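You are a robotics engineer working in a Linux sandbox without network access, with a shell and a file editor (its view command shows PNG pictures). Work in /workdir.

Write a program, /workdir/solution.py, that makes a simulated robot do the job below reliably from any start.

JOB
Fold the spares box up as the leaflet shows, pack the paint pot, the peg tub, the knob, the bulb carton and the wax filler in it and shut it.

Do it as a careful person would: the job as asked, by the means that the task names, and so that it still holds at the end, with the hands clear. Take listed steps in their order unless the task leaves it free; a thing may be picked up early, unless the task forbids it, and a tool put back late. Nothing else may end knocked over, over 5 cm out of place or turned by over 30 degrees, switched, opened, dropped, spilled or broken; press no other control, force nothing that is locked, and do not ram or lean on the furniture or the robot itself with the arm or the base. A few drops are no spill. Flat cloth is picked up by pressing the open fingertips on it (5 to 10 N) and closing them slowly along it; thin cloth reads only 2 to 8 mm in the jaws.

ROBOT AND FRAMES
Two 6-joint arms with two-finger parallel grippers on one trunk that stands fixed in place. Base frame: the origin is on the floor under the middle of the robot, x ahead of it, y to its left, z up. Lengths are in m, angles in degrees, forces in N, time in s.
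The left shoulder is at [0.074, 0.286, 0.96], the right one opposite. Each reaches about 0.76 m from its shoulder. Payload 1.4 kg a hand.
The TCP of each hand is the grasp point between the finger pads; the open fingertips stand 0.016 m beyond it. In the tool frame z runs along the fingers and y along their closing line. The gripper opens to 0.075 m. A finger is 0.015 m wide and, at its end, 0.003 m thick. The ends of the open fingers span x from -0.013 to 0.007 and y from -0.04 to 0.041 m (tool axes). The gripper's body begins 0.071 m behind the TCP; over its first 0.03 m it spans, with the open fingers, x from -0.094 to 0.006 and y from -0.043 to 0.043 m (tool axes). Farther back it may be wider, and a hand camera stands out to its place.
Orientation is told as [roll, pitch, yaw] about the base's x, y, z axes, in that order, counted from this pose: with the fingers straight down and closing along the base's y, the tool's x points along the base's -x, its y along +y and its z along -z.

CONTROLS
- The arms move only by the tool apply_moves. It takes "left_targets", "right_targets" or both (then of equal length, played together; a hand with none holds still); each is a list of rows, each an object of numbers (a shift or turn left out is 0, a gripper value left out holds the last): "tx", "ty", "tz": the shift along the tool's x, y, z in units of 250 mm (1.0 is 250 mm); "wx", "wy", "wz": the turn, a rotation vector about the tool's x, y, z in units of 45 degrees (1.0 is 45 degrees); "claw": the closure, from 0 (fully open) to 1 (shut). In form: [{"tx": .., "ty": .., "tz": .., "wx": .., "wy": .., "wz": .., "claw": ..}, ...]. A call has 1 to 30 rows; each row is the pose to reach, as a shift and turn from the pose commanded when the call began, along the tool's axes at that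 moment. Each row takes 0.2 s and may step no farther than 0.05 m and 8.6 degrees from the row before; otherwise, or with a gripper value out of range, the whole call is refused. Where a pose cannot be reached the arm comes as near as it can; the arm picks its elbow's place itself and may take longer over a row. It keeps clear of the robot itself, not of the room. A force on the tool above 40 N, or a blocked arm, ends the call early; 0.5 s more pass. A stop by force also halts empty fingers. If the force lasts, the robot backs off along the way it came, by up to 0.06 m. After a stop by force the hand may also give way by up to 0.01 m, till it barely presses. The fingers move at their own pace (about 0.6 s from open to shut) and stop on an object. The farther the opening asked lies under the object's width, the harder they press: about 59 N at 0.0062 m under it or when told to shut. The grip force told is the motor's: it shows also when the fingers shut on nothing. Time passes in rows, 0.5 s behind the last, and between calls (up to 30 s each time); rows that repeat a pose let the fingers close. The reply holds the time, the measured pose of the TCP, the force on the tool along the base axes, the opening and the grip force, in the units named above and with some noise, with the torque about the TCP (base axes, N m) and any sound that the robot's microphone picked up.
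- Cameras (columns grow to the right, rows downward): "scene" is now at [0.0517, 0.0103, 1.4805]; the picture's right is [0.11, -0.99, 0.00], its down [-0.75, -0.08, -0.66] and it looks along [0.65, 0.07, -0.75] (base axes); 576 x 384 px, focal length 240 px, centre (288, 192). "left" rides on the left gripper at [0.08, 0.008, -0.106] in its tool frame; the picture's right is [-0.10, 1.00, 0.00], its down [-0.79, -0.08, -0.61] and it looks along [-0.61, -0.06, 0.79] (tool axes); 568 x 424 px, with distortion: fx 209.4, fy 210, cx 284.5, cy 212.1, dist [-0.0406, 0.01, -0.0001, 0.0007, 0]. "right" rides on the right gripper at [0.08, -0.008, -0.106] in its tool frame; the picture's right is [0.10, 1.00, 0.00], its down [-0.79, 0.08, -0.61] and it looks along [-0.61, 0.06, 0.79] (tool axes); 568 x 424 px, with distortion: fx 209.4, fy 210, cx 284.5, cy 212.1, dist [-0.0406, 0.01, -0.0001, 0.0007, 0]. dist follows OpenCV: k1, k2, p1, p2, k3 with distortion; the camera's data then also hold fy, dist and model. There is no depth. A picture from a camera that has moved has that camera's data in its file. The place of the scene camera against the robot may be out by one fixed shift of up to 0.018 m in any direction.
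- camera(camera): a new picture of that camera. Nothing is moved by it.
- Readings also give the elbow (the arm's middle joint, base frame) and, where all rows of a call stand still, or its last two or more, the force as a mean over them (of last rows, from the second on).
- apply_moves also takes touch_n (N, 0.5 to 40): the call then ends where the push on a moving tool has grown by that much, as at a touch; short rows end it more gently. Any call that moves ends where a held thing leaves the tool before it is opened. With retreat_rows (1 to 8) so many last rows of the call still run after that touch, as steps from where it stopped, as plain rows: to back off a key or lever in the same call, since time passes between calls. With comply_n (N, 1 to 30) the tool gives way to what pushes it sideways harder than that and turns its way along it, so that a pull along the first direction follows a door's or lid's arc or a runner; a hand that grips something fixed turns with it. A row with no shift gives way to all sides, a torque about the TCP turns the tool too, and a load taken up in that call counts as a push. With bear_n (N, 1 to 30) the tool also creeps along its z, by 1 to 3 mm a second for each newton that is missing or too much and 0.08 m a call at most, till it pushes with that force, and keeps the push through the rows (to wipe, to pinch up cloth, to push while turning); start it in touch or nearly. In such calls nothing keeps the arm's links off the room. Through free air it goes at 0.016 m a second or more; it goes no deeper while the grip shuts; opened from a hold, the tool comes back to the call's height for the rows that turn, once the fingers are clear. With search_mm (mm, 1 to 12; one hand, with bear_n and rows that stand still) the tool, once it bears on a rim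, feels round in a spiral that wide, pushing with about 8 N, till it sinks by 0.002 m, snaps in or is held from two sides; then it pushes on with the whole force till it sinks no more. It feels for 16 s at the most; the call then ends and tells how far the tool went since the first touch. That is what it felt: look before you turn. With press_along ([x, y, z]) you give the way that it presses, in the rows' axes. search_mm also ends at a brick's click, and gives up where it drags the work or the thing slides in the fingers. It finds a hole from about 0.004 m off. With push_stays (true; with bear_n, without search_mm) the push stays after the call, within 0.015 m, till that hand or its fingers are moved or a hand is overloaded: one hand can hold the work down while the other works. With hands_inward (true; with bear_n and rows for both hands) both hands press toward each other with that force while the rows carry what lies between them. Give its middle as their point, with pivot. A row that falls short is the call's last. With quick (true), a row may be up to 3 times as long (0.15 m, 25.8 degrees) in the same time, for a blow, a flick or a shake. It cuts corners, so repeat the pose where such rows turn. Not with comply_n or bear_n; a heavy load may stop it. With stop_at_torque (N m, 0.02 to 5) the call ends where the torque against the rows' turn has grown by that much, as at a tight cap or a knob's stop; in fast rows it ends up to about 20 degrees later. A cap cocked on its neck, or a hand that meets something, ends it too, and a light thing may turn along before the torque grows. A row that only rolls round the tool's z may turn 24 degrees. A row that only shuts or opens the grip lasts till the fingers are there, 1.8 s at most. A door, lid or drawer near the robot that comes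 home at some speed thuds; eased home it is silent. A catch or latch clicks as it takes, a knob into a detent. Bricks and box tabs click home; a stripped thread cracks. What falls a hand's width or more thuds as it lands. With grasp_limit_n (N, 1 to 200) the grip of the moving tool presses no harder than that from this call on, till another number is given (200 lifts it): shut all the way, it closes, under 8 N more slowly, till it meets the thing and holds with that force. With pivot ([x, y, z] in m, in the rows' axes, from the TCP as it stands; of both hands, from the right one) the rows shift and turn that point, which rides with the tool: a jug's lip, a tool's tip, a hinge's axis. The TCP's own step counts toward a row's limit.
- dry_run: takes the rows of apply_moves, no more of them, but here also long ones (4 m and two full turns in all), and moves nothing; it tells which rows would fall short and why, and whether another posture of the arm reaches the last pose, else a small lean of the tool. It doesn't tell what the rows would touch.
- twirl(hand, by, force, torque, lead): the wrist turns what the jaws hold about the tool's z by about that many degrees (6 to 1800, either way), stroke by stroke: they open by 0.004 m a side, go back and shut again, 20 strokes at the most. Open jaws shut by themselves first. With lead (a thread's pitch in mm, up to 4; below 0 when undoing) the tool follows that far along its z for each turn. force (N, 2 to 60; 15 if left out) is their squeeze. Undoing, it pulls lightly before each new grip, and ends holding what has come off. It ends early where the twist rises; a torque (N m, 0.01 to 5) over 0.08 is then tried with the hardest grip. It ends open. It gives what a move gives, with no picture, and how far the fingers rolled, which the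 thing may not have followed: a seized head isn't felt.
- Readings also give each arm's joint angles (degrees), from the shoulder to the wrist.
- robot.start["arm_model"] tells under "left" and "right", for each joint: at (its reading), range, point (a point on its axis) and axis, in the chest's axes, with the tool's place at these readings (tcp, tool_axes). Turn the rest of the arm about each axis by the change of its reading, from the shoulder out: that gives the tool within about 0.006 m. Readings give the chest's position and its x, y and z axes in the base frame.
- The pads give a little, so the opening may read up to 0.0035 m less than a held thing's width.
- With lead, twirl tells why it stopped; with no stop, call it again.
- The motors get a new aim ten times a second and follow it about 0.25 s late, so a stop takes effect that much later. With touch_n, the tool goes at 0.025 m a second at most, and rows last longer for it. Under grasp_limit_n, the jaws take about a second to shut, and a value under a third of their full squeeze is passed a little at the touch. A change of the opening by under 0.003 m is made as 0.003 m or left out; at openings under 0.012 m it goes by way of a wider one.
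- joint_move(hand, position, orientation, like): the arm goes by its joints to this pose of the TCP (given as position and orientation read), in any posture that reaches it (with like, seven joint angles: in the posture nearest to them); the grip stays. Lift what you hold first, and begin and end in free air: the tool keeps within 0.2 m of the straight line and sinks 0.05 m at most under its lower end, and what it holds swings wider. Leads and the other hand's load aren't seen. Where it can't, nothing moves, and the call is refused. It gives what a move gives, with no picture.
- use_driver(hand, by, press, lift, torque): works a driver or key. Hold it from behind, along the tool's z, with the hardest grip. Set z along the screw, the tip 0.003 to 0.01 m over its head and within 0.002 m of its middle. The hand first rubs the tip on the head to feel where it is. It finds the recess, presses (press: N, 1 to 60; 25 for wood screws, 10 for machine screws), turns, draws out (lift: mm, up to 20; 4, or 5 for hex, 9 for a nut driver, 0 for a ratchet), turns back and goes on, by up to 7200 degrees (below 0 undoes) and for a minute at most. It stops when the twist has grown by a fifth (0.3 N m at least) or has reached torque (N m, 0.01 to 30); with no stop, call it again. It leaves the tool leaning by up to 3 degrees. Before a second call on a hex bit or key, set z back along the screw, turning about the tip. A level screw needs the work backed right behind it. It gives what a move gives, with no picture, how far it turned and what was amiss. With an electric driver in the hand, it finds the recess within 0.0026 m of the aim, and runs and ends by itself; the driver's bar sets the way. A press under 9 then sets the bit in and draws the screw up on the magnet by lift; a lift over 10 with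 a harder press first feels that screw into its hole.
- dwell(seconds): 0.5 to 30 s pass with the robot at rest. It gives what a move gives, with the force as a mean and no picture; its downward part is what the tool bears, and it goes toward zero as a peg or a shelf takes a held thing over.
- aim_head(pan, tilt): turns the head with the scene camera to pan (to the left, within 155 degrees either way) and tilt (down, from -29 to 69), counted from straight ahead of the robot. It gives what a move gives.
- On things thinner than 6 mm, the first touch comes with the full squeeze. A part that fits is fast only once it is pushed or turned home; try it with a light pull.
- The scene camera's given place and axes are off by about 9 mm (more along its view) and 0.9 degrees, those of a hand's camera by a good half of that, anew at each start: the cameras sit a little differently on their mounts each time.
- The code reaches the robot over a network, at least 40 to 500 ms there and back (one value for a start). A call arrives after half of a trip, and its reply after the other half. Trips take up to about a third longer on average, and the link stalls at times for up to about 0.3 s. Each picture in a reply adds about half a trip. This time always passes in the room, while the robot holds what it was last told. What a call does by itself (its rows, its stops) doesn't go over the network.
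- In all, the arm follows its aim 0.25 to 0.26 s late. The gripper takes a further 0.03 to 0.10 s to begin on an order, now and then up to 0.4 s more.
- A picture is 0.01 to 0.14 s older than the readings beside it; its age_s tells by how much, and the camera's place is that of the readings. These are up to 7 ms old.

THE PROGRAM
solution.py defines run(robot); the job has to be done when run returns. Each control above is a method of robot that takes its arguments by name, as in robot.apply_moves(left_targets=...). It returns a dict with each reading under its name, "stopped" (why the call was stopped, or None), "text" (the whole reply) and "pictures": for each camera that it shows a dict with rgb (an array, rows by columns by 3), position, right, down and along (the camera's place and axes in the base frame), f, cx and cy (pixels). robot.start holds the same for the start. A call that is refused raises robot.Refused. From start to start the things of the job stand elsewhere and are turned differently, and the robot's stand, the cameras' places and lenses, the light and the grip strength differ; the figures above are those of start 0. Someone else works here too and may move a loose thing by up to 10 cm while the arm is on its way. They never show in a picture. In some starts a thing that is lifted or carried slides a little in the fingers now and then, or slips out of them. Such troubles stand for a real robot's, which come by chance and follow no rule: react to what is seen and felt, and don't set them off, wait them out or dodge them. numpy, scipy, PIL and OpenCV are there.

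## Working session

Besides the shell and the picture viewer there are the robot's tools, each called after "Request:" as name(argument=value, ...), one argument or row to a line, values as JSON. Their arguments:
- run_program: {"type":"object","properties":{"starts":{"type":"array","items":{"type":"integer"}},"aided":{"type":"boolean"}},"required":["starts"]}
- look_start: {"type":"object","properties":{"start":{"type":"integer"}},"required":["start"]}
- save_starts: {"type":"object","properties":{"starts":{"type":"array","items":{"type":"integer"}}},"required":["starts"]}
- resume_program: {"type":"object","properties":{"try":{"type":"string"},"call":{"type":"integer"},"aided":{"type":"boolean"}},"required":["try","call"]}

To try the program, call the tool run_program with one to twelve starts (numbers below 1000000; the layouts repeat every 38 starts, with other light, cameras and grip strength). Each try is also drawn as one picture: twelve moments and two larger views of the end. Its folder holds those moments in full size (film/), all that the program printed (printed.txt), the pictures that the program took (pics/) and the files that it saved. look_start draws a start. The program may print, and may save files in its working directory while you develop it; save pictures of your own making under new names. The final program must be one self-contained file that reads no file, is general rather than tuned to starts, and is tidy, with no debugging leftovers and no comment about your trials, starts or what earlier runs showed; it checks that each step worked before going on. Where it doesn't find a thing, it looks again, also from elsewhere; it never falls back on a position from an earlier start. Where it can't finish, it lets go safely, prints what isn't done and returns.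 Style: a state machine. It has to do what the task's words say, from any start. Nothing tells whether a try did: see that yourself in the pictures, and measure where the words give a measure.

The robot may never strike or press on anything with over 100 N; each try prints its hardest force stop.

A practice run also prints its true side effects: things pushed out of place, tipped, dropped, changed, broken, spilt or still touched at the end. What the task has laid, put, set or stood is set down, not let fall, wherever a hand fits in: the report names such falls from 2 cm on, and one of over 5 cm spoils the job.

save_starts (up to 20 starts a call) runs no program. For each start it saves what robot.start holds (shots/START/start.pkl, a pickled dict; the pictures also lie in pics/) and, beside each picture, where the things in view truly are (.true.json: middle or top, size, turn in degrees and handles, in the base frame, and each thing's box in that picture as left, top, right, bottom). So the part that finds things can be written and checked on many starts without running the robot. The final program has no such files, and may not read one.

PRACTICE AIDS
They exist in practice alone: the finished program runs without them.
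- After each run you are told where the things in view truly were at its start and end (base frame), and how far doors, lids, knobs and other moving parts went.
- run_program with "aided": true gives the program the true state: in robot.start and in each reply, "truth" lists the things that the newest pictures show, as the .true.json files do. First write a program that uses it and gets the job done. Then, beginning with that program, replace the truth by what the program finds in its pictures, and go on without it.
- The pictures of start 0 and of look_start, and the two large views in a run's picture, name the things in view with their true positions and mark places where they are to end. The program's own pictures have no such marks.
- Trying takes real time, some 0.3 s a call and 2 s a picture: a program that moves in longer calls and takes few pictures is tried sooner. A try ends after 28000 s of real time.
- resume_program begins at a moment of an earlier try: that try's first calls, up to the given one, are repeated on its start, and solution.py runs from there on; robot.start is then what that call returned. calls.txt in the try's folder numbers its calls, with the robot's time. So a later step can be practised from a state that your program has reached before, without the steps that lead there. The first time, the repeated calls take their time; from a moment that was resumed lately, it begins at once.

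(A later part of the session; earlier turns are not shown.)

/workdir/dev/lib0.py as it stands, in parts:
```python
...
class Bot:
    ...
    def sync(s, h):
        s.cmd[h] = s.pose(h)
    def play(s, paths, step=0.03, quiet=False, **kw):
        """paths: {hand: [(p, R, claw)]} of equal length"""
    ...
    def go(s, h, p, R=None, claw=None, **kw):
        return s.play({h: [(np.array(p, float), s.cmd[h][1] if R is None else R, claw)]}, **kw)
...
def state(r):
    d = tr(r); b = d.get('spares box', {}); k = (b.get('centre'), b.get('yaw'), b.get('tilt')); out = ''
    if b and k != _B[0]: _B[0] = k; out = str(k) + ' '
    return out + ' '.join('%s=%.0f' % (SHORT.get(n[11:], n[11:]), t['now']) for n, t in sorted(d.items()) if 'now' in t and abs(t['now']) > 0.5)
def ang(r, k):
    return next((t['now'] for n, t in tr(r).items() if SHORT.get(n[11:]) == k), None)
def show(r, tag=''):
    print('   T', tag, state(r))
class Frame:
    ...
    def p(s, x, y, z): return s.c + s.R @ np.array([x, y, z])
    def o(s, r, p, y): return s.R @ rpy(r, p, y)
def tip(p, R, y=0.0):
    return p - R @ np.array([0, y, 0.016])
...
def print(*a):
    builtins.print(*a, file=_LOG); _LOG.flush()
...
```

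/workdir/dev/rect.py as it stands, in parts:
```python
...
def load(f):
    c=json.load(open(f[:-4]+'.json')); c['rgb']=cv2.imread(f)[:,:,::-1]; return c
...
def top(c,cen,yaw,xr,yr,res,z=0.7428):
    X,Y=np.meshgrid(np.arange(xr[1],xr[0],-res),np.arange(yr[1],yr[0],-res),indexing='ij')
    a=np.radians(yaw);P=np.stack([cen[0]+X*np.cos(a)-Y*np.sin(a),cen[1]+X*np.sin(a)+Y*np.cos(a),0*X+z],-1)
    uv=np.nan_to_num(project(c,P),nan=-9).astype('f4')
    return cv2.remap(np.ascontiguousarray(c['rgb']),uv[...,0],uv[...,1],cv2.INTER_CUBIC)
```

```bash
cd /workdir; ls start0/pics shots/14/pics runs/003_start0/pics runs/004_start0/pics runs/005_start0/pics | head -80; cat dev/mont.py dev/rect.py dev/fake.py
```

```text
runs/003_start0/pics:
000_left.json
000_left.png
000_right.json
000_right.png
000_scene.json
000_scene.png
002_scene.json
002_scene.png
004_scene.json
004_scene.png
006_left.json
006_left.png
008_left.json
008_left.png
011_left.json
011_left.png

runs/004_start0/pics:
000_left.json
000_left.png
000_right.json
000_right.png
000_scene.json
000_scene.png
004_left.json
004_left.png
006_left.json
006_left.png
008_left.json
008_left.png
011_left.json
011_left.png
013_left.json
013_left.png
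015_left.json
015_left.png
018_left.json
018_left.png
020_left.json
020_left.png
023_left.json
023_left.png

runs/005_start0/pics:
000_left.json
000_left.png
000_right.json
000_right.png
000_scene.json
000_scene.png
004_left.json
004_left.png
006_left.json
006_left.png
008_left.json
008_left.png
011_left.json
011_left.png
013_left.json
013_left.png
015_left.json
015_left.png
019_left.json
019_left.png
021_left.json
021_left.png
024_left.json
024_left.png
028_left.json
028_left.png
029_scene.json
029_scene.png
031_left.json
031_left.png
034_left.json
034_left.png

shots/14/pics:
000_left.json
import sys, cv2, numpy as np
def mont(files,out,cols=3,scale=1.0,flip=True,crop=None):
    ims=[]
    for f in files:
        a=cv2.imread(f)
        if flip and 'scene' not in f and 'film' not in f: a=a[::-1,::-1]
        if crop and (('scene' in f)==(len(crop)>4)): a=a[crop[1]:crop[3],crop[0]:crop[2]]
        a=cv2.resize(a,None,fx=scale,fy=scale,interpolation=cv2.INTER_CUBIC if scale>1 else cv2.INTER_AREA)
        cv2.putText(a,f.split('/')[-1][:-4],(3,12),cv2.FONT_HERSHEY_SIMPLEX,0.45,(0,255,255),1)
        ims.append(a)
    H=max(i.shape[0] for i in ims);W=max(i.shape[1] for i in ims)
    rows=(len(ims)+cols-1)//cols
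    M=np.zeros((H*rows,W*cols,3),np.uint8)
    for k,i in enumerate(ims): M[k//cols*H:k//cols*H+i.shape[0],k%cols*W:k%cols*W+i.shape[1]]=i
    cv2.imwrite(out,M)
if __name__=='__main__':
    import argparse
    ap=argparse.ArgumentParser();ap.add_argument('files',nargs='+');ap.add_argument('-o',default='/workdir/tmp/a.png');ap.add_argument('-c',type=int,default=3);ap.add_argument('-s',type=float,default=1);ap.add_argument('-k',default=None)
    a=ap.parse_args();mont(a.files,a.o,a.c,a.s,crop=a.k and list(map(int,a.k.split(','))))
import json, cv2, numpy as np, sys
from scipy.spatial.transform import Rotation as Rot
def load(f):
    c=json.load(open(f[:-4]+'.json')); c['rgb']=cv2.imread(f)[:,:,::-1]; return c
def project(c,P):
    d=np.asarray(P,float)-c['position']; z=d@np.array(c['along']); z=np.where(z<1e-3,np.nan,z)
    x=d@np.array(c['right'])/z; y=d@np.array(c['down'])/z
    if 'dist' in c:
        k1,k2,p1,p2,k3=c['dist']; r=x*x+y*y; s=1+r*(k1+r*(k2+r*k3))
        x,y=x*s+2*p1*x*y+p2*(r+2*x*x), y*s+p1*(r+2*y*y)+2*p2*x*y
    return np.stack([c['cx']+c['f']*x,c['cy']+c.get('fy',c['f'])*y],-1)
def top(c,cen,yaw,xr,yr,res,z=0.7428):
    X,Y=np.meshgrid(np.arange(xr[1],xr[0],-res),np.arange(yr[1],yr[0],-res),indexing='ij')
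    a=np.radians(yaw);P=np.stack([cen[0]+X*np.cos(a)-Y*np.sin(a),cen[1]+X*np.sin(a)+Y*np.cos(a),0*X+z],-1)
    uv=np.nan_to_num(project(c,P),nan=-9).astype('f4')
    return cv2.remap(np.ascontiguousarray(c['rgb']),uv[...,0],uv[...,1],cv2.INTER_CUBIC)
"""ideal kinematic stand-in: python3 dev/fake.py START"""
import sys, pickle, json, runpy, copy, numpy as np
from scipy.spatial.transform import Rotation as Rot
R0=np.diag([-1.,1,-1])
class Fake:
    class Refused(Exception): pass
    def __init__(s,st):
        s.start=pickle.load(open(f'/workdir/shots/{st}/start.pkl','rb'))
        d={}
        for c in ['scene','left','right']:
            for t in json.load(open(f'/workdir/shots/{st}/pics/000_{c}.true.json'))['things']: d[t['name']]=t
        s.start['truth']=list(d.values()); s.s=dict(s.start)
    def rep(s,stopped=None):
        s.s['t']+=1; r=dict(s.s); r['stopped']=stopped; return r
    def apply_moves(s,left_targets=None,right_targets=None,**kw):
        st=None
        for h,rows in (('left',left_targets),('right',right_targets)):
            if not rows: continue
            assert len(rows)<=30
            p0=np.array(s.s[h+'_position']);R=Rot.from_euler('xyz',s.s[h+'_orientation'],degrees=True).as_matrix()@R0
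            for r in rows:
                p=p0+R@np.array([r.get(k,0) for k in('tx','ty','tz')])*.25
                Q=R@Rot.from_rotvec(np.array([r.get(k,0) for k in('wx','wy','wz')])*45,degrees=True).as_matrix()
                s.s[h+'_position']=list(p.round(5));s.s[h+'_orientation']=list(Rot.from_matrix(Q@R0).as_euler('xyz',degrees=True).round(3))
                if 'claw' in r: s.s[h+'_finger_gap']=0.075*(1-r['claw'])
                if 'touch_n' in kw and (p+Q[:,2]*0.016)[2]<0.74: st='touch';break
        return s.rep(st)
    def __getattr__(s,n): return lambda **k: s.rep()
runpy.run_path(sys.argv[2] if len(sys.argv)>2 else '/workdir/solution.py')['run'](Fake(int(sys.argv[1])))
```

View /workdir/start0/pics/000_scene.png

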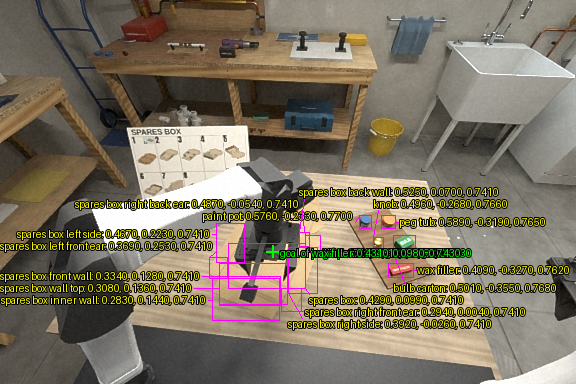

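```bash
cd /workdir; cat > tmp/tops.py <<'E'
import sys; sys.path.insert(0,'dev')
from rect import *
ims=[]
for s in map(int,sys.argv[1:]):
    c=load(f'shots/{s}/pics/000_scene.png')
    im=top(c,(0,0),0,(0.05,1.0),(-0.6,0.8),0.0028)[:,:,::-1].copy()
    T={}
    for k in ['scene','left','right']:
        for t in json.load(open(f'shots/{s}/pics/000_{k}.true.json'))['things']: T[t['name']]=t
    b=T['spares box'];a=np.radians(b['yaw']+90)
    px=lambda x,y:(int((0.8-y)/0.0028),int((1.0-x)/0.0028))
    half=[(-.1755,.102),(-.1335,.102),(-.1335,.152),(.126,.152),(.126,.102),(.18,.138),(.245,.138),(.267,.1),(.307,.086)]
    P=half+[(x,-y) for x,y in half[::-1]]
    P=[px(b['centre'][0]+x*np.cos(a)-y*np.sin(a),b['centre'][1]+x*np.sin(a)+y*np.cos(a)) for x,y in P]
    cv2.polylines(im,[np.array(P)],True,(0,0,255),1)
    for y in (.3,-.3): cv2.circle(im,px(.06,y),int(.5/.0028),(255,0,0),1)
    cv2.putText(im,str(s),(5,20),0,0.7,(0,255,255),2); ims.append(im)
n=3
cv2.imwrite('tmp/a.png',np.vstack([np.hstack(ims[i:i+n]) for i in range(0,len(ims),n)]))
E
python3 tmp/tops.py 0 4 7 11 14 17 21 29 35
```

```text
(no output)
```

View /workdir/tmp/a.png

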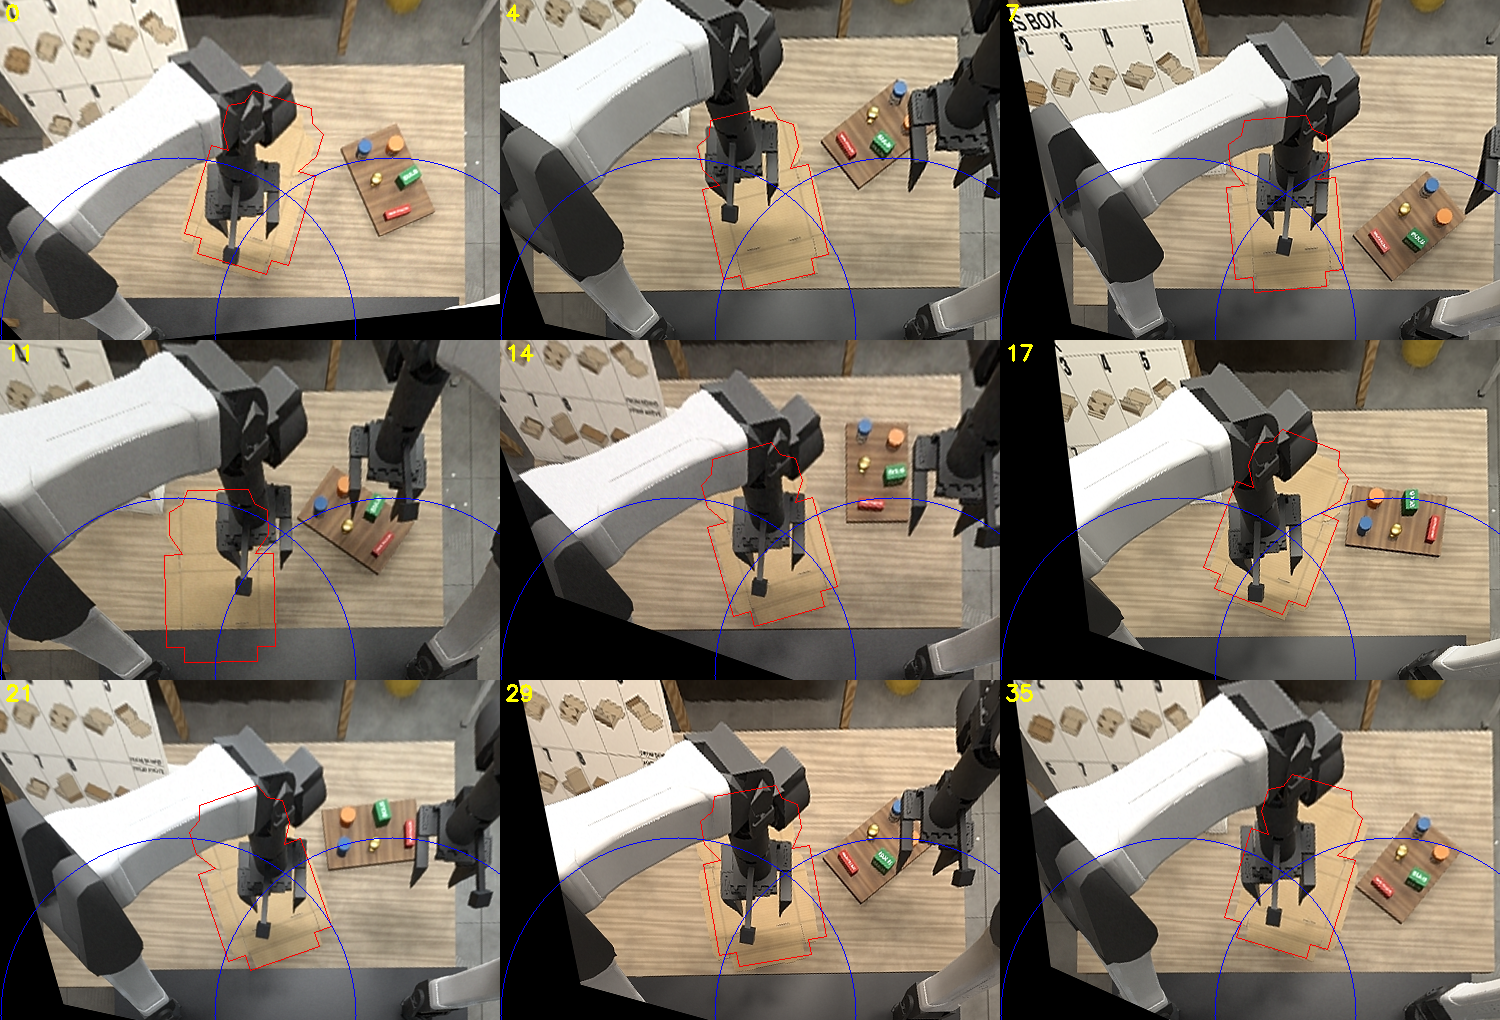

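```bash
cd /workdir; cat dev/lib0.py - > solution.py <<'E'
def run(robot):
    b = Bot(robot)
    cam=lambda c: robot.camera(camera=c)
    F=Frame(robot.start)
    robot.aim_head(pan=0,tilt=62)
    RL=F.o(-8,0,0)
    b.go('left', tip(F.p(0,0.175,0.12),RL,0.0375), RL, claw=0,quiet=True)
    RR=F.o(15,0,0)
    def hold(x,y,n):
        b.go('right', tip(F.p(x,y,0.15),RR), RR, claw=1,quiet=True)
        b.go('right', tip(F.p(x,y,0.02),RR), RR,quiet=True)
        b.go('right', tip(F.p(x,y,-0.02),RR), step=0.004,touch_n=4,quiet=True)
        r=b.play({'right':[(*b.cmd['right'],None)]*8},bear_n=n,push_stays=True)
    hold(0,-0.137,24)
    cam('scene')
    b.go('left', tip(F.p(0,0.172,0.015),RL,0.0375),quiet=True)
    b.go('left', tip(F.p(0,0.172,-0.02),RL,0.0375), step=0.004,touch_n=4)
    p0=b.cmd['left'][0]+RL@np.array([0,0.0375,0.016]); off=p0-F.p(0,0.172,0)
    print('off',off)
    def at(a,push,dz=0,**k):
        r=0.26-push; t=np.radians(a); R=F.o(-8+a,0,0)
        return b.go('left', tip(F.p(0,-0.1065+r*np.cos(t),r*np.sin(t)+dz)+off,R,0.0375),R,step=0.005,**k)
    at(0,0.0,-0.002); at(0,0.015,-0.002); at(0,0.03,-0.002); cam('left')
    for a in (3,6,9,12,15,18,22,26,30,35):
        r=at(a,0.03)
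        if a in (12,26): cam('left')
        if a>8 and ang(r,'RS')<3: break
    cam('scene')
    for a in (25,18,12,8,4,2): at(a,0.028)
    at(2,-0.02)
    show(robot.dwell(seconds=5))
E
python3 dev/fake.py 14 && tail -3 log.txt
```

```text
23 l [370 123 760] lag [0 0 0] [0 0 0] F [0 0 1] g75.0  
24 l [357 169 761] lag [0 0 0] [0 0 0] F [0 0 1] g75.0  
   T  
```

Request:
run_program(
  starts=[14],
  aided=true,
)

```text
start 14: the program crashed; ended at 30 s after 24 calls; force stops 0; side effects: spares right side is still touched; spares left side is still touched; picture: runs/015_start14/film.png
truly, at the start (base frame, m): spares box middle [0.395, 0.037, 0.741], turned -74.0 degrees; paint pot middle [0.708, -0.201, 0.77], turned -90.0 degrees; spares box inside top [0.396, 0.037, 0.743], turned -74.0 degrees; peg tub middle [0.686, -0.285, 0.765], turned -90.0 degrees; knob middle [0.621, -0.201, 0.766], turned -90.0 degrees; bulb carton middle [0.591, -0.283, 0.768], turned -82.0 degrees; wax filler middle [0.518, -0.221, 0.762], turned -95.0 degrees; spares box wall top middle [0.272, 0.002, 0.741], turned to -0.0 degrees (shut 90.0, open 0.0); spares box front wall middle [0.298, 0.009, 0.741], turned to -0.0 degrees (shut 90.0, open 0.0); spares box inner wall middle [0.247, -0.006, 0.741], turned to 0.0 degrees (shut 90.0, open 0.0); spares box left front ear middle [0.26, 0.133, 0.741], turned to -0.0 degrees (shut 90.0, open 0.0); spares box right front ear middle [0.332, -0.116, 0.741], turned to -0.0 degrees (shut 90.0, open 0.0); spares box left side middle [0.358, 0.162, 0.741], turned to 0.0 degrees (shut 90.0, open 0.0); spares box right side middle [0.431, -0.088, 0.741], turned to 0.0 degrees (shut 90.0, open 0.0); spares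 box back wall middle [0.491, 0.065, 0.741], turned to -0.0 degrees (shut 90.0, open 0.0); spares box left back ear middle [0.454, 0.189, 0.741], turned to 0.0 degrees (shut 90.0, open 0.0)
truly, at the end (base frame, m): spares box middle [0.402, 0.026, 0.793], turned -75.0 degrees; paint pot middle [0.708, -0.201, 0.77], turned -90.0 degrees; spares box inside top [0.404, 0.026, 0.794], turned -75.0 degrees; peg tub middle [0.686, -0.285, 0.765], turned -90.0 degrees; knob middle [0.621, -0.201, 0.766], turned -90.0 degrees; bulb carton middle [0.591, -0.283, 0.768], turned -82.0 degrees; wax filler middle [0.518, -0.221, 0.762], turned -95.0 degrees; spares box left side middle [0.373, 0.137, 0.854], turned to 6.5 degrees (shut 90.0, open 0.0); spares box right side middle [0.432, -0.089, 0.743], turned to 21.7 degrees (shut 90.0, open 0.0); spares box left back ear middle [0.469, 0.162, 0.853], turned to 0.0 degrees (shut 90.0, open 0.0); spares box right back ear middle [0.529, -0.064, 0.743], turned to 0.1 degrees (shut 90.0, open 0.0); spares box left front ear middle [0.274, 0.111, 0.853], turned to 0.0 degrees (shut 90.0, open 0.0); spares box right front ear middle [0.333, -0.115, 0.743], turned to 0.1 degrees (shut 90.0, open 0.0); spares box back wall middle [0.499, 0.05, 0.795], turned to 5.5 degrees (shut 90.0, open 0.0); spares box front wall middle [0.305, 0.0, 0.793], turned to -0.0 degrees (shut 90.0, open 0.0); spares box wall top middle [0.279, -0.006, 0.793], turned to -0.0 degrees (shut 90.0, open 0.0)
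truly, parts that move: spares box wall top turns from 90 (shut) to 0 (open) degrees: -0 at the start, -0 to -0 on the way, -0 at the end; spares box front wall turns from 90 (shut) to 0 (open) degrees: -0 at the start, -0 to -0 on the way, -0 at the end; spares box inner wall turns from 90 (shut) to 0 (open) degrees: 0 at the start, 0 to 0 on the way, 0 at the end; spares box left front ear turns from 90 (shut) to 0 (open) degrees: -0 at the start, -0 to -0 on the way, 0 at the end; spares box right front ear turns from 90 (shut) to 0 (open) degrees: -0 at the start, -0 to 0.1 on the way, 0.1 at the end; spares box left side turns from 90 (shut) to 0 (open) degrees: 0 at the start, 0 to 6.5 on the way, 6.5 at the end; spares box right side turns from 90 (shut) to 0 (open) degrees: 0 at the start, 0 to 21.7 on the way, 21.7 at the end; spares box back wall turns from 90 (shut) to 0 (open) degrees: -0 at the start, -0 to 5.5 on the way, 5.5 at the end
Traceback (most recent call last):
  File "solution.py", line 131, in run
    r=at(a,0.03)
  File "solution.py", line 128, in at
    return b.go('left', tip(F.p(0,-0.1065+r*np.cos(t),r*np.sin(t)+dz)+off,R,0.0375),R,step=0.005,**k)
           ~~~~^^^^^^^^^^^^^^^^^^^^^^^^^^^^^^^^^^^^^^^^^^^^^^^^^^^^^^^^^^^^^^^^^^^^^^^^^^^^^^^^^^^^^^
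  File "solution.py", line 80, in go
    return s.play({h: [(np.array(p, float), s.cmd[h][1] if R is None else R, claw)]}, **kw)
           ~~~~~~^^^^^^^^^^^^^^^^^^^^^^^^^^^^^^^^^^^^^^^^^^^^^^^^^^^^^^^^^^^^^^^^^^^^^^^^^^
  File "solution.py", line 58, in play
    print('UNREACHABLE', h, m, [(p, to_rpy(R), ik(h, p, R)) for p, R, c in dense[h] if margin(h, p, R) < 0][0]); raise RuntimeError('unreachable')
                                                                                                                 ^^^^^^^^^^^^^^^^^^^^^^^^^^^^^^^^^
RuntimeError: unreachable
```

```bash
cd /workdir; d=$(ls -d runs/* | tail -1); cat $d/log.txt; ls $d/pics | grep png
```

```text
11 r [435 -98 757] lag [ 0 -3  4] [0 0 0] F [-3 -6 14] g0.0  ([0.395, 0.037, 0.741], -74.0, 0) 
15 l [358 170 761] lag [0 0 0] [0 0 0] F [0 0 2] g75.1 row 7 (left hand): the force on the too 
off [0.0013 0.001  0.    ]
16 l [360 159 760] lag [ 4 -7 -1] [-2 -1  0] F [-2  2  2] g75.1  
17 l [363 147 759] lag [  5 -10   0] [-3 -1  0] F [-2  2  3] g75.1  
19 l [363 145 757] lag [  9 -22   2] [-5 -2  0] F [-2  5  2] g75.1  
20 l [363 144 765] lag [  9 -22   6] [-5 -2  0] F [-1  5 -1] g75.1  ([0.395, 0.037, 0.744], -74.0, 2) LS=3 RS=2
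21 l [363 142 777] lag [ 10 -22   5] [-5 -2  0] F [-3  6  0] g75.1  ([0.395, 0.037, 0.75], -74.0, 5) BW=1 LS=3 RS=4
22 l [364 140 788] lag [ 10 -23   3] [-5 -2  0] F [-2  4  0] g75.1  ([0.395, 0.036, 0.756], -74.0, 8) BW=2 LS=3 RS=7
24 l [364 137 799] lag [ 10 -23   2] [-5 -2  0] F [-3  6  0] g75.1  ([0.395, 0.035, 0.762], -74.0, 10) BW=2 LS=3 RS=9
25 l [365 135 811] lag [ 10 -23   0] [-5 -3  1] F [-3  5 -1] g75.1  ([0.395, 0.034, 0.768], -74.0, 13) BW=3 LS=4 RS=11
26 l [366 131 822] lag [ 11 -23  -1] [-5 -3  1] F [-3  5  1] g75.1  ([0.396, 0.033, 0.774], -74.0, 16) BW=3 LS=4 RS=11
27 l [367 125 838] lag [ 11 -23  -5] [-5 -3  1] F [-5  7  0] g75.1  ([0.396, 0.031, 0.783], -74.0, 20) BW=3 LS=5 RS=12
28 l [368 119 852] lag [ 11 -24  -7] [-5 -3  1] F [-3  6  1] g75.1  ([0.397, 0.028, 0.791], -74.0, 23) BW=3 LS=6 RS=14
30 l [376 114 861] lag [  6 -26  -5] [-5 -3  1] F [-8 11  2] g75.1  ([0.402, 0.026, 0.793], -75.0, 27) BW=6 LS=6 RS=22
UNREACHABLE left -11.707884819526612 (array([0.3827, 0.0854, 0.8592]), array([23.25,  0.  , 16.  ]), array([ 34.7345,  55.9031,  53.7326,  88.763 , 104.468 ,  53.0899]))
000_left.png
000_right.png
000_scene.png
009_scene.png
016_left.png
022_left.png
027_left.png
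```

```bash
cd /workdir; d=runs/015_start14; python3 dev/mont.py $d/pics/009_scene.png $d/pics/016_left.png $d/pics/022_left.png $d/pics/027_left.png -c 2 -s 1.3; ls $d $d/film
```

```text
runs/015_start14:
calls.txt
film
film.png
log.txt
pics
printed.txt
solution.py

runs/015_start14/film:
00_0s.png
01_5s.png
02_5s.png
03_11s.png
04_11s.png
05_11s.png
06_17s.png
07_17s.png
08_23s.png
09_28s.png
10_28s.png
11_30s.png
```

View /workdir/tmp/a.png

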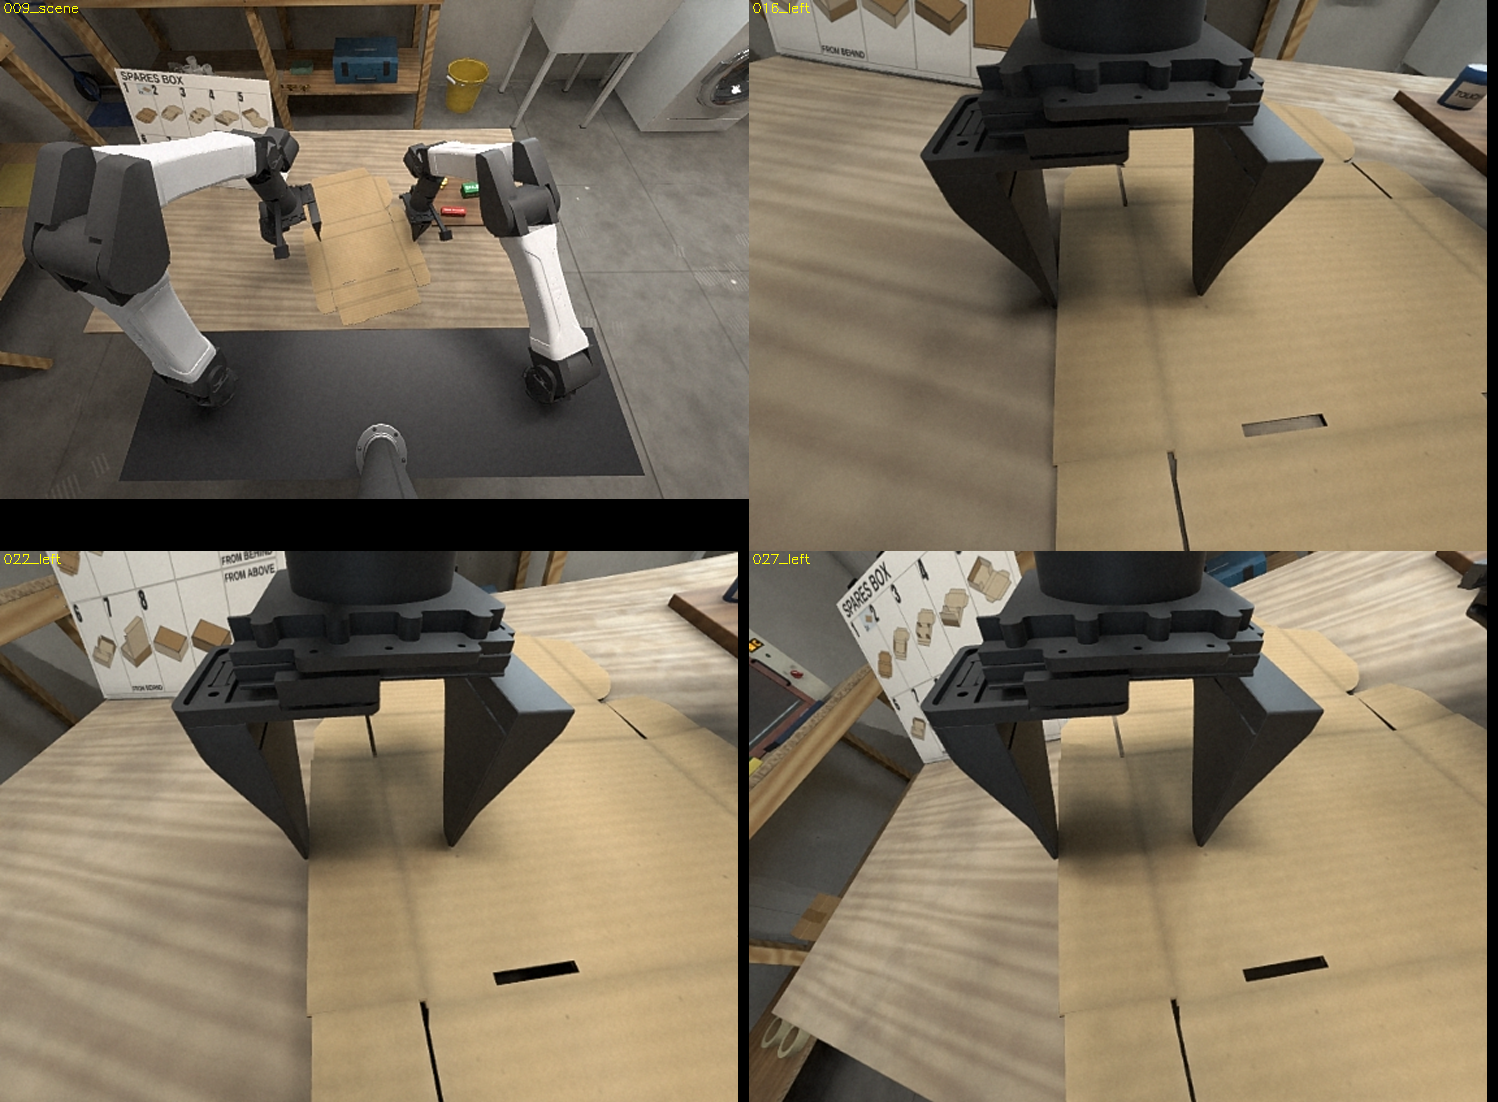

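View /workdir/runs/015_start14/film.png

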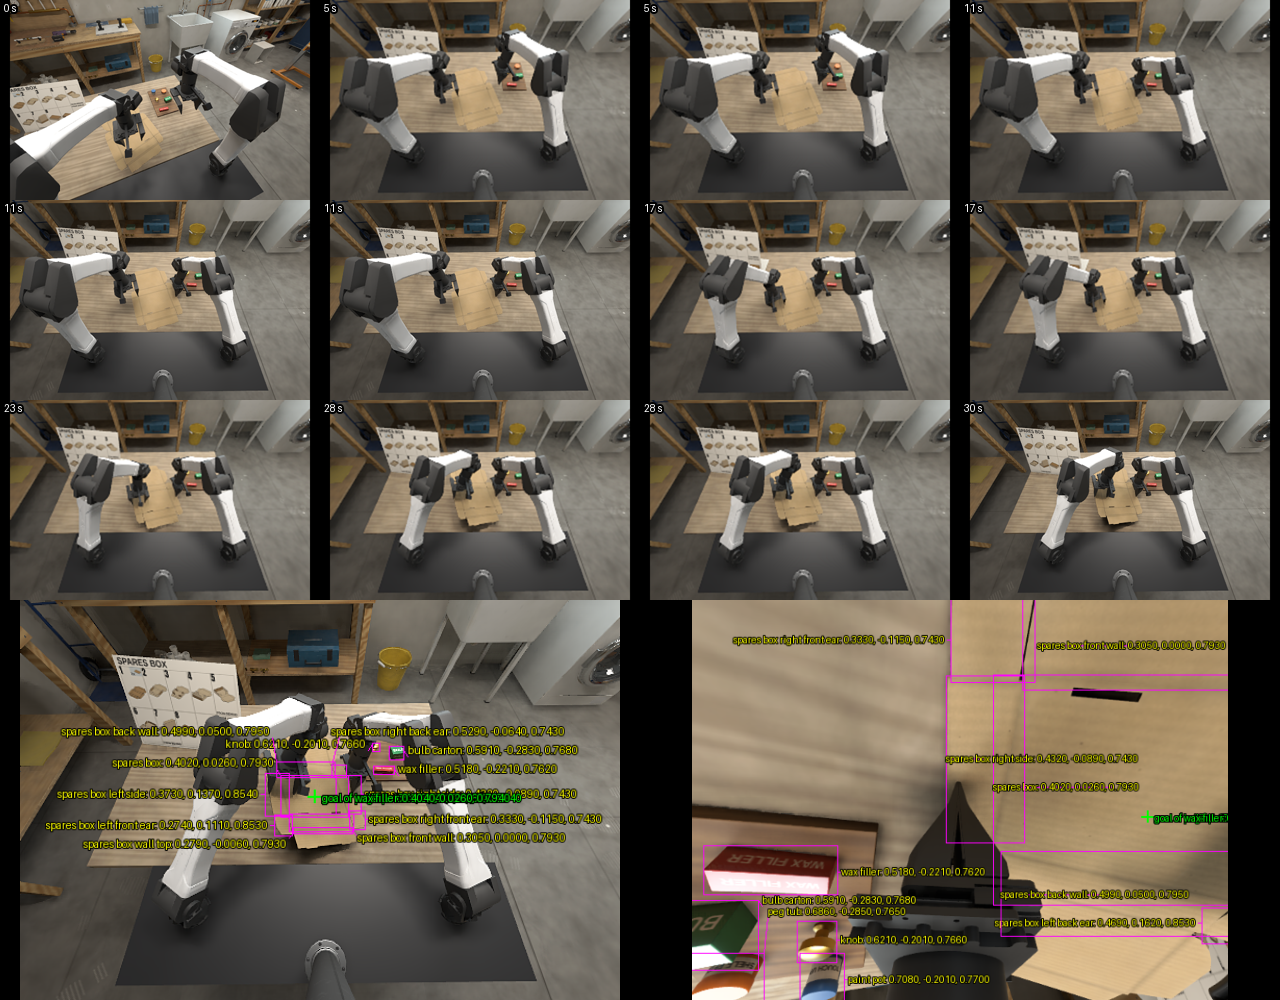

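```bash
cd /workdir
cat dev/lib0.py - > solution.py <<'E'
def run(robot):
    b = Bot(robot)
    cam=lambda c: robot.camera(camera=c)
    F=Frame(robot.start)
    robot.aim_head(pan=0,tilt=62)
    def hold(h,x,y,n,R):
        b.go(h, tip(F.p(x,y,0.10),R), R, claw=1,quiet=True)
        b.go(h, tip(F.p(x,y,0.02),R), R,quiet=True)
        b.go(h, tip(F.p(x,y,-0.02),R), step=0.004,touch_n=4,quiet=True)
        r=b.play({h:[(*b.cmd[h],None)]*8},bear_n=n,push_stays=True)
    hold('left',0,0.122,24,F.o(-20,0,0))
    RR=F.o(8,0,0)
    b.go('right', tip(F.p(0,-0.172,0.12),RR,-0.0375), RR, claw=0,quiet=True)
    cam('scene')
    b.go('right', tip(F.p(0,-0.172,0.015),RR,-0.0375),quiet=True)
    b.go('right', tip(F.p(0,-0.172,-0.02),RR,-0.0375), step=0.004,touch_n=4)
    p0=b.cmd['right'][0]+RR@np.array([0,-0.0375,0.016]); off=p0-F.p(0,-0.172,0)
    def at(a,push,dz=0,**k):
        r=0.26-push; t=np.radians(a); R=F.o(8,-0.6*a,0)
        return b.go('right', tip(F.p(0,0.1065-r*np.cos(t),r*np.sin(t)+dz)+off,R,-0.0375),R,step=0.008,**k)
    at(0,0.0,-0.002,quiet=True); at(0,0.035,-0.002)
    for a in (5,10,15,20,25,30,35,40,45):
        r=at(a,0.035)
        if a in (25,45): cam('right')
        if a>8 and ang(r,'LS')<3: break
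    cam('scene')
    for a in (40,35,30,25,20,15,10,5): at(a,0.03)
    at(3,-0.02)
    show(robot.dwell(seconds=2))
    b.sync('left'); b.go('left',b.cmd['left'][0]+F.R@[0,0,0.06])
    show(robot.dwell(seconds=5));show(robot.dwell(seconds=20)); cam('left')
E
python3 dev/fake.py 14 && tail -3 log.txt
```

```text
25 l [360 160 811] lag [0 0 0] [0 0 0] F [0 0 1] g0.0  
   T  
   T  
```

Request:
run_program(
  starts=[14],
  aided=true,
)

```text
start 14: the program ran to its end; ended at 69 s after 37 calls; force stops 0; side effects: none; picture: runs/016_start14/film.png
truly, at the start (base frame, m): spares box middle [0.395, 0.037, 0.741], turned -74.0 degrees; paint pot middle [0.708, -0.201, 0.77], turned -90.0 degrees; spares box inside top [0.396, 0.037, 0.743], turned -74.0 degrees; peg tub middle [0.686, -0.285, 0.765], turned -90.0 degrees; knob middle [0.621, -0.201, 0.766], turned -90.0 degrees; bulb carton middle [0.591, -0.283, 0.768], turned -82.0 degrees; wax filler middle [0.518, -0.221, 0.762], turned -95.0 degrees; spares box wall top middle [0.272, 0.002, 0.741], turned to -0.0 degrees (shut 90.0, open 0.0); spares box front wall middle [0.298, 0.009, 0.741], turned to -0.0 degrees (shut 90.0, open 0.0); spares box inner wall middle [0.247, -0.006, 0.741], turned to 0.0 degrees (shut 90.0, open 0.0); spares box left front ear middle [0.26, 0.133, 0.741], turned to -0.0 degrees (shut 90.0, open 0.0); spares box right front ear middle [0.332, -0.116, 0.741], turned to -0.0 degrees (shut 90.0, open 0.0); spares box left side middle [0.358, 0.162, 0.741], turned to 0.0 degrees (shut 90.0, open 0.0); spares box right side middle [0.431, -0.088, 0.741], turned to 0.0 degrees (shut 90.0, open 0.0); spares box back wall middle [0.491, 0.065, 0.741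], turned to -0.0 degrees (shut 90.0, open 0.0); spares box left back ear middle [0.454, 0.189, 0.741], turned to 0.0 degrees (shut 90.0, open 0.0)
truly, at the end (base frame, m): spares box middle [0.4, 0.026, 0.742], turned -73.0 degrees; paint pot middle [0.708, -0.201, 0.77], turned -90.0 degrees; spares box inside top [0.402, 0.026, 0.743], turned -73.0 degrees; peg tub middle [0.686, -0.285, 0.765], turned -90.0 degrees; knob middle [0.621, -0.201, 0.766], turned -90.0 degrees; bulb carton middle [0.591, -0.283, 0.768], turned -82.0 degrees; wax filler middle [0.518, -0.221, 0.762], turned -95.0 degrees; spares box right side middle [0.438, -0.099, 0.742], turned to 1.0 degrees (shut 90.0, open 0.0); spares box left side middle [0.363, 0.15, 0.746], turned to 9.7 degrees (shut 90.0, open 0.0); spares box right front ear middle [0.34, -0.129, 0.742], turned to -0.0 degrees (shut 90.0, open 0.0); spares box left front ear middle [0.265, 0.12, 0.746], turned to 0.1 degrees (shut 90.0, open 0.0); spares box right back ear middle [0.533, -0.07, 0.742], turned to -0.0 degrees (shut 90.0, open 0.0); spares box left back ear middle [0.458, 0.178, 0.746], turned to 0.7 degrees (shut 90.0, open 0.0); spares box front wall middle [0.304, -0.003, 0.742], turned to 0.9 degrees (shut 90.0, open 0.0); spares box back wall middle [0.496, 0.054, 0.742], turned to -0.0 degrees (shut 90.0, open 0.0); spares box wall top middle [0.278, -0.011, 0.742], turned to -0.0 degrees (shut 90.0, open 0.0)
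truly, parts that move: spares box wall top turns from 90 (shut) to 0 (open) degrees: -0 at the start, -0 to -0 on the way, -0 at the end; spares box front wall turns from 90 (shut) to 0 (open) degrees: -0 at the start, -0 to 3.2 on the way, 0.9 at the end; spares box inner wall turns from 90 (shut) to 0 (open) degrees: 0 at the start, 0 to 0 on the way, -0 at the end; spares box left front ear turns from 90 (shut) to 0 (open) degrees: -0 at the start, -0 to 0.1 on the way, 0.1 at the end; spares box right front ear turns from 90 (shut) to 0 (open) degrees: -0 at the start, -0 to -0 on the way, -0 at the end; spares box left side turns from 90 (shut) to 0 (open) degrees: 0 at the start, 0 to 34.3 on the way, 9.7 at the end; spares box right side turns from 90 (shut) to 0 (open) degrees: 0 at the start, 0 to 7.2 on the way, 1 at the end; spares box back wall turns from 90 (shut) to 0 (open) degrees: -0 at the start, -0 to 9.8 on the way, -0 at the end
```

```bash
cd /workdir; d=$(ls -d runs/* | tail -1); cat $d/log.txt; python3 dev/mont.py $(ls $d/pics/*.png | tail -n +5) -c 2 -s 1.1
```

```text
9 l [364 152 757] lag [-4  7  2] [ 2 -1  0] F [-4  8 21] g0.0  ([0.399, 0.03, 0.741], -74.0, 0) 
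14 r [433 -95 761] lag [0 0 0] [0 0 0] F [1 0 1] g75.1 row 7 (right hand): the force on the to ([0.401, 0.028, 0.741], -74.0, 0) 
17 r [426 -74 759] lag [-8 30 -1] [5 1 0] F [ 1 -7  3] g75.1  RS=3
18 r [425 -74 771] lag [-8 30  9] [6 1 0] F [ 1 -6 -2] g75.1  ([0.401, 0.028, 0.746], -74.0, 2) BW=1 LS=2 RS=4
20 r [424 -72 793] lag [-9 31  7] [6 1 0] F [ 7 -3 -1] g75.1  ([0.4, 0.029, 0.754], -74.0, 7) BW=2 FW=1 LS=7 RS=4
21 r [423 -69 812] lag [-9 32  7] [6 1 0] F [ 3 -5  1] g75.1  ([0.4, 0.03, 0.762], -74.0, 11) BW=3 FW=2 LS=11 RS=4
22 r [420 -65 829] lag [-10  33   8] [6 1 1] F [ 0 -6  0] g75.1  ([0.399, 0.031, 0.769], -74.0, 15) BW=4 FW=2 LS=15 RS=4
23 r [417 -59 848] lag [-10  34   7] [7 1 1] F [ 6 -4  1] g75.1  ([0.399, 0.034, 0.776], -74.0, 19) BW=5 FW=2 LS=19 RS=5
24 r [414 -52 867] lag [-10  36   6] [7 2 1] F [ 0 -8  1] g75.1  ([0.398, 0.036, 0.783], -74.0, 23) BW=6 FW=3 LS=23 RS=5
26 r [411 -44 884] lag [-11  37   4] [7 2 2] F [ 5 -5  2] g75.1  ([0.397, 0.039, 0.79], -74.0, 27) BW=7 FW=3 LS=27 RS=6
27 r [407 -35 900] lag [-11  40   4] [8 2 2] F [ 1 -7  1] g75.1  ([0.396, 0.043, 0.796], -74.0, 31) BW=9 FW=3 LS=31 RS=6
28 r [403 -26 913] lag [-12  43   4] [9 2 3] F [ 1 -6  2] g75.1  ([0.395, 0.046, 0.802], -74.0, 35) BW=10 FW=3 LS=34 RS=7
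29 r [405 -32 908] lag [-8 33 -1] [6 2 2] F [ 1 -6  3] g75.1  ([0.395, 0.044, 0.799], -74.0, 33) BW=9 FW=3 LS=33 RS=7
30 r [409 -41 893] lag [-8 30 -2] [6 2 2] F [ 1 -4  3] g75.1  ([0.396, 0.041, 0.793], -74.0, 29) BW=7 FW=3 LBE=1 LS=29 RS=6
32 r [413 -50 876] lag [-8 29 -1] [6 2 2] F [-1 -6  1] g75.1  ([0.397, 0.038, 0.787], -74.0, 25) BW=6 FW=3 LBE=1 LS=25 RS=6
33 r [416 -57 857] lag [-8 28  0] [6 2 1] F [ 0 -6  2] g75.1  ([0.398, 0.035, 0.78], -74.0, 21) BW=5 FW=3 LBE=1 LS=21 RS=5
34 r [419 -64 838] lag [-7 27  1] [5 2 1] F [ 0 -6  1] g75.1  ([0.399, 0.032, 0.772], -74.0, 17) BW=4 FW=3 LBE=1 LS=17 RS=4
35 r [422 -69 818] lag [-7 27  2] [5 2 1] F [-2 -6  1] g75.1  ([0.4, 0.03, 0.765], -74.0, 13) BW=2 FW=2 LBE=1 LS=12 RS=3
36 r [423 -72 799] lag [-6 26  2] [6 2 0] F [-2 -8  0] g75.1  ([0.4, 0.029, 0.757], -74.0, 9) BW=2 FW=2 LBE=1 LS=8 RS=2
37 r [425 -74 778] lag [-6 26  3] [5 2 0] F [-3 -6  1] g75.1  ([0.4, 0.028, 0.749], -74.0, 4) FW=1 LBE=1 LS=4 RS=2
39 r [432 -96 775] lag [ 1 -1  1] [0 0 0] F [-2 -1  1] g75.1  ([0.4, 0.028, 0.747], -74.0, 3) FW=1 LBE=1 LS=3 RS=1
   T  FW=1 LBE=1 LS=3 RS=1
43 l [360 145 785] lag [ 5  5 31] [-2  1  1] F [ 0  0 -2] g0.0  ([0.4, 0.026, 0.742], -73.0, 0) FW=1 LBE=1 LS=10 RS=1
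   T  FW=1 LBE=1 LS=10 RS=1
   T  FW=1 LBE=1 LS=10 RS=1
```

View /workdir/tmp/a.png

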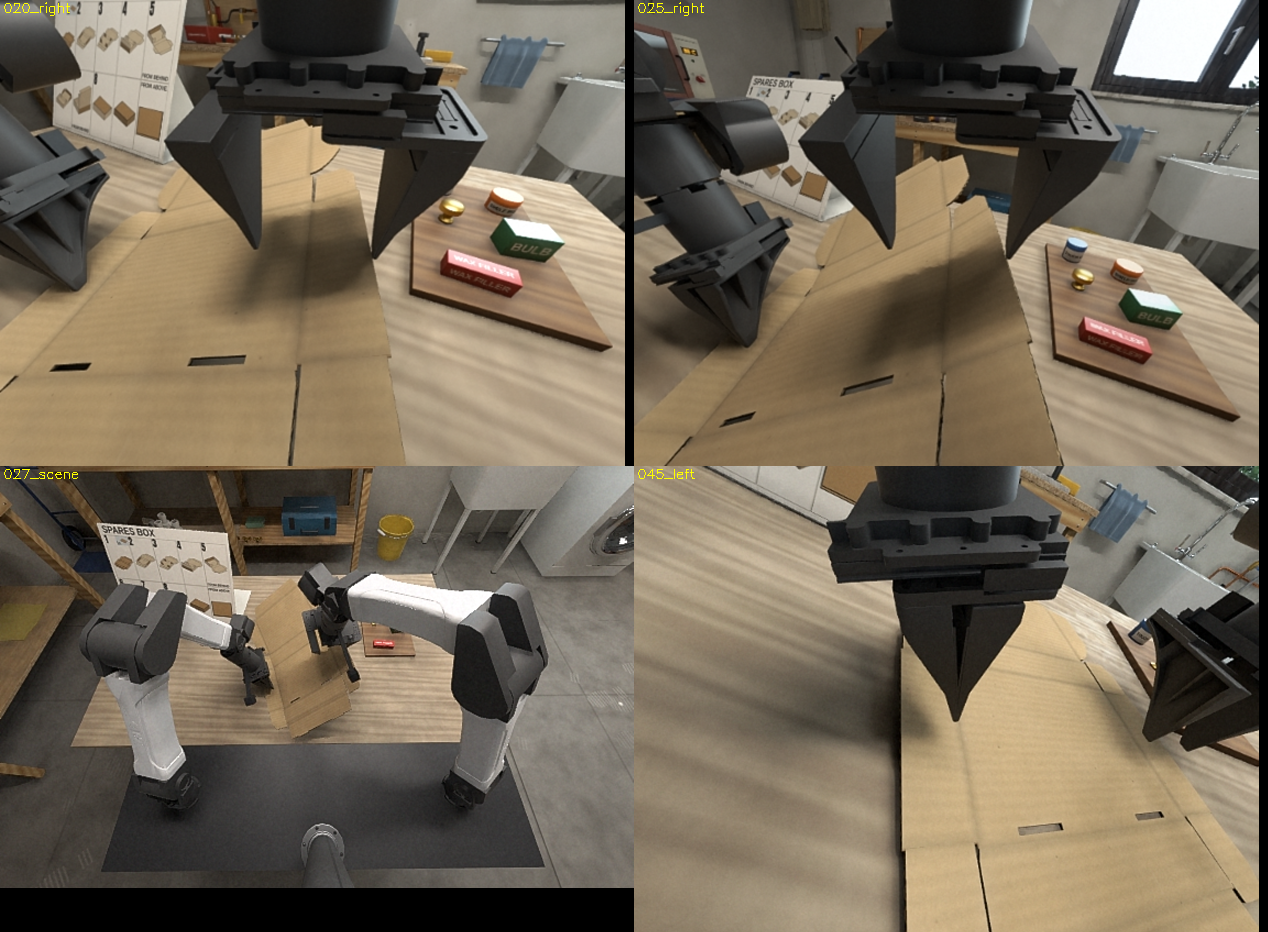

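```bash
cd /workdir
tail -4 runs/016_start14/calls.txt | cut -c1-150
cat >> dev/lib0.py <<'E'
def hold(b,F,h,x,y,n,R,z0=0.10):
    b.go(h, tip(F.p(x,y,z0),R), R, claw=1,quiet=True)
    b.go(h, tip(F.p(x,y,0.02),R), R,quiet=True)
    b.go(h, tip(F.p(x,y,-0.02),R), step=0.004,touch_n=4,quiet=True)
    return b.play({h:[(*b.cmd[h],None)]*8},bear_n=n,push_stays=True)
E
cat dev/lib0.py - > solution.py <<'E'
def run(robot):
    b = Bot(robot)
    cam=lambda c: robot.camera(camera=c)
    b.go('left',b.cmd['left'][0]+[0,0.03,0.03],quiet=True)
    b.go('right',b.cmd['right'][0]+[0,0,0.06],quiet=True)
    F=Frame(cam('scene'))
    hold(b,F,'right',0,-0.0,18,F.o(15,0,0))
    F=Frame(b.last)
    RL=F.o(-50,0,0)
    b.go('left', tip(F.p(0,0.175,0.06),RL), RL, claw=1,quiet=True)
    b.go('left', tip(F.p(0,0.175,0.015),RL),quiet=True)
    b.go('left', tip(F.p(0,0.175,-0.02),RL), step=0.004,touch_n=4)
    off=b.cmd['left'][0]+RL@np.array([0,0,0.016])-F.p(0,0.175,0); print('off',off)
    def at(y,z,**k): return b.go('left', tip(F.p(0,y,z)+off,RL), step=0.008,**k)
    at(0.155,0); at(0.14,0); cam('left')
    def arc(a,r=0.036,**k):
        a=np.radians(a); return at(0.1065+r*np.cos(a)+0.003*np.sin(a),r*np.sin(a),**k)
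    for top in (60,90,110,130,150):
        for a in list(range(20,top,20))+[top]: r=arc(a,quiet=a<top-25)
        if ang(r,'LS')<15: return
        if top in (90,130): cam('left')
        for a in range(top-20,10,-20): r=arc(a,quiet=True)
        print('   rest',top,ang(r,'LS'))
    show(robot.dwell(seconds=20))
E
```

```text
34 42.9 s apply_moves
35 48.5 s dwell
36 69.0 s dwell
37 69.1 s camera
```

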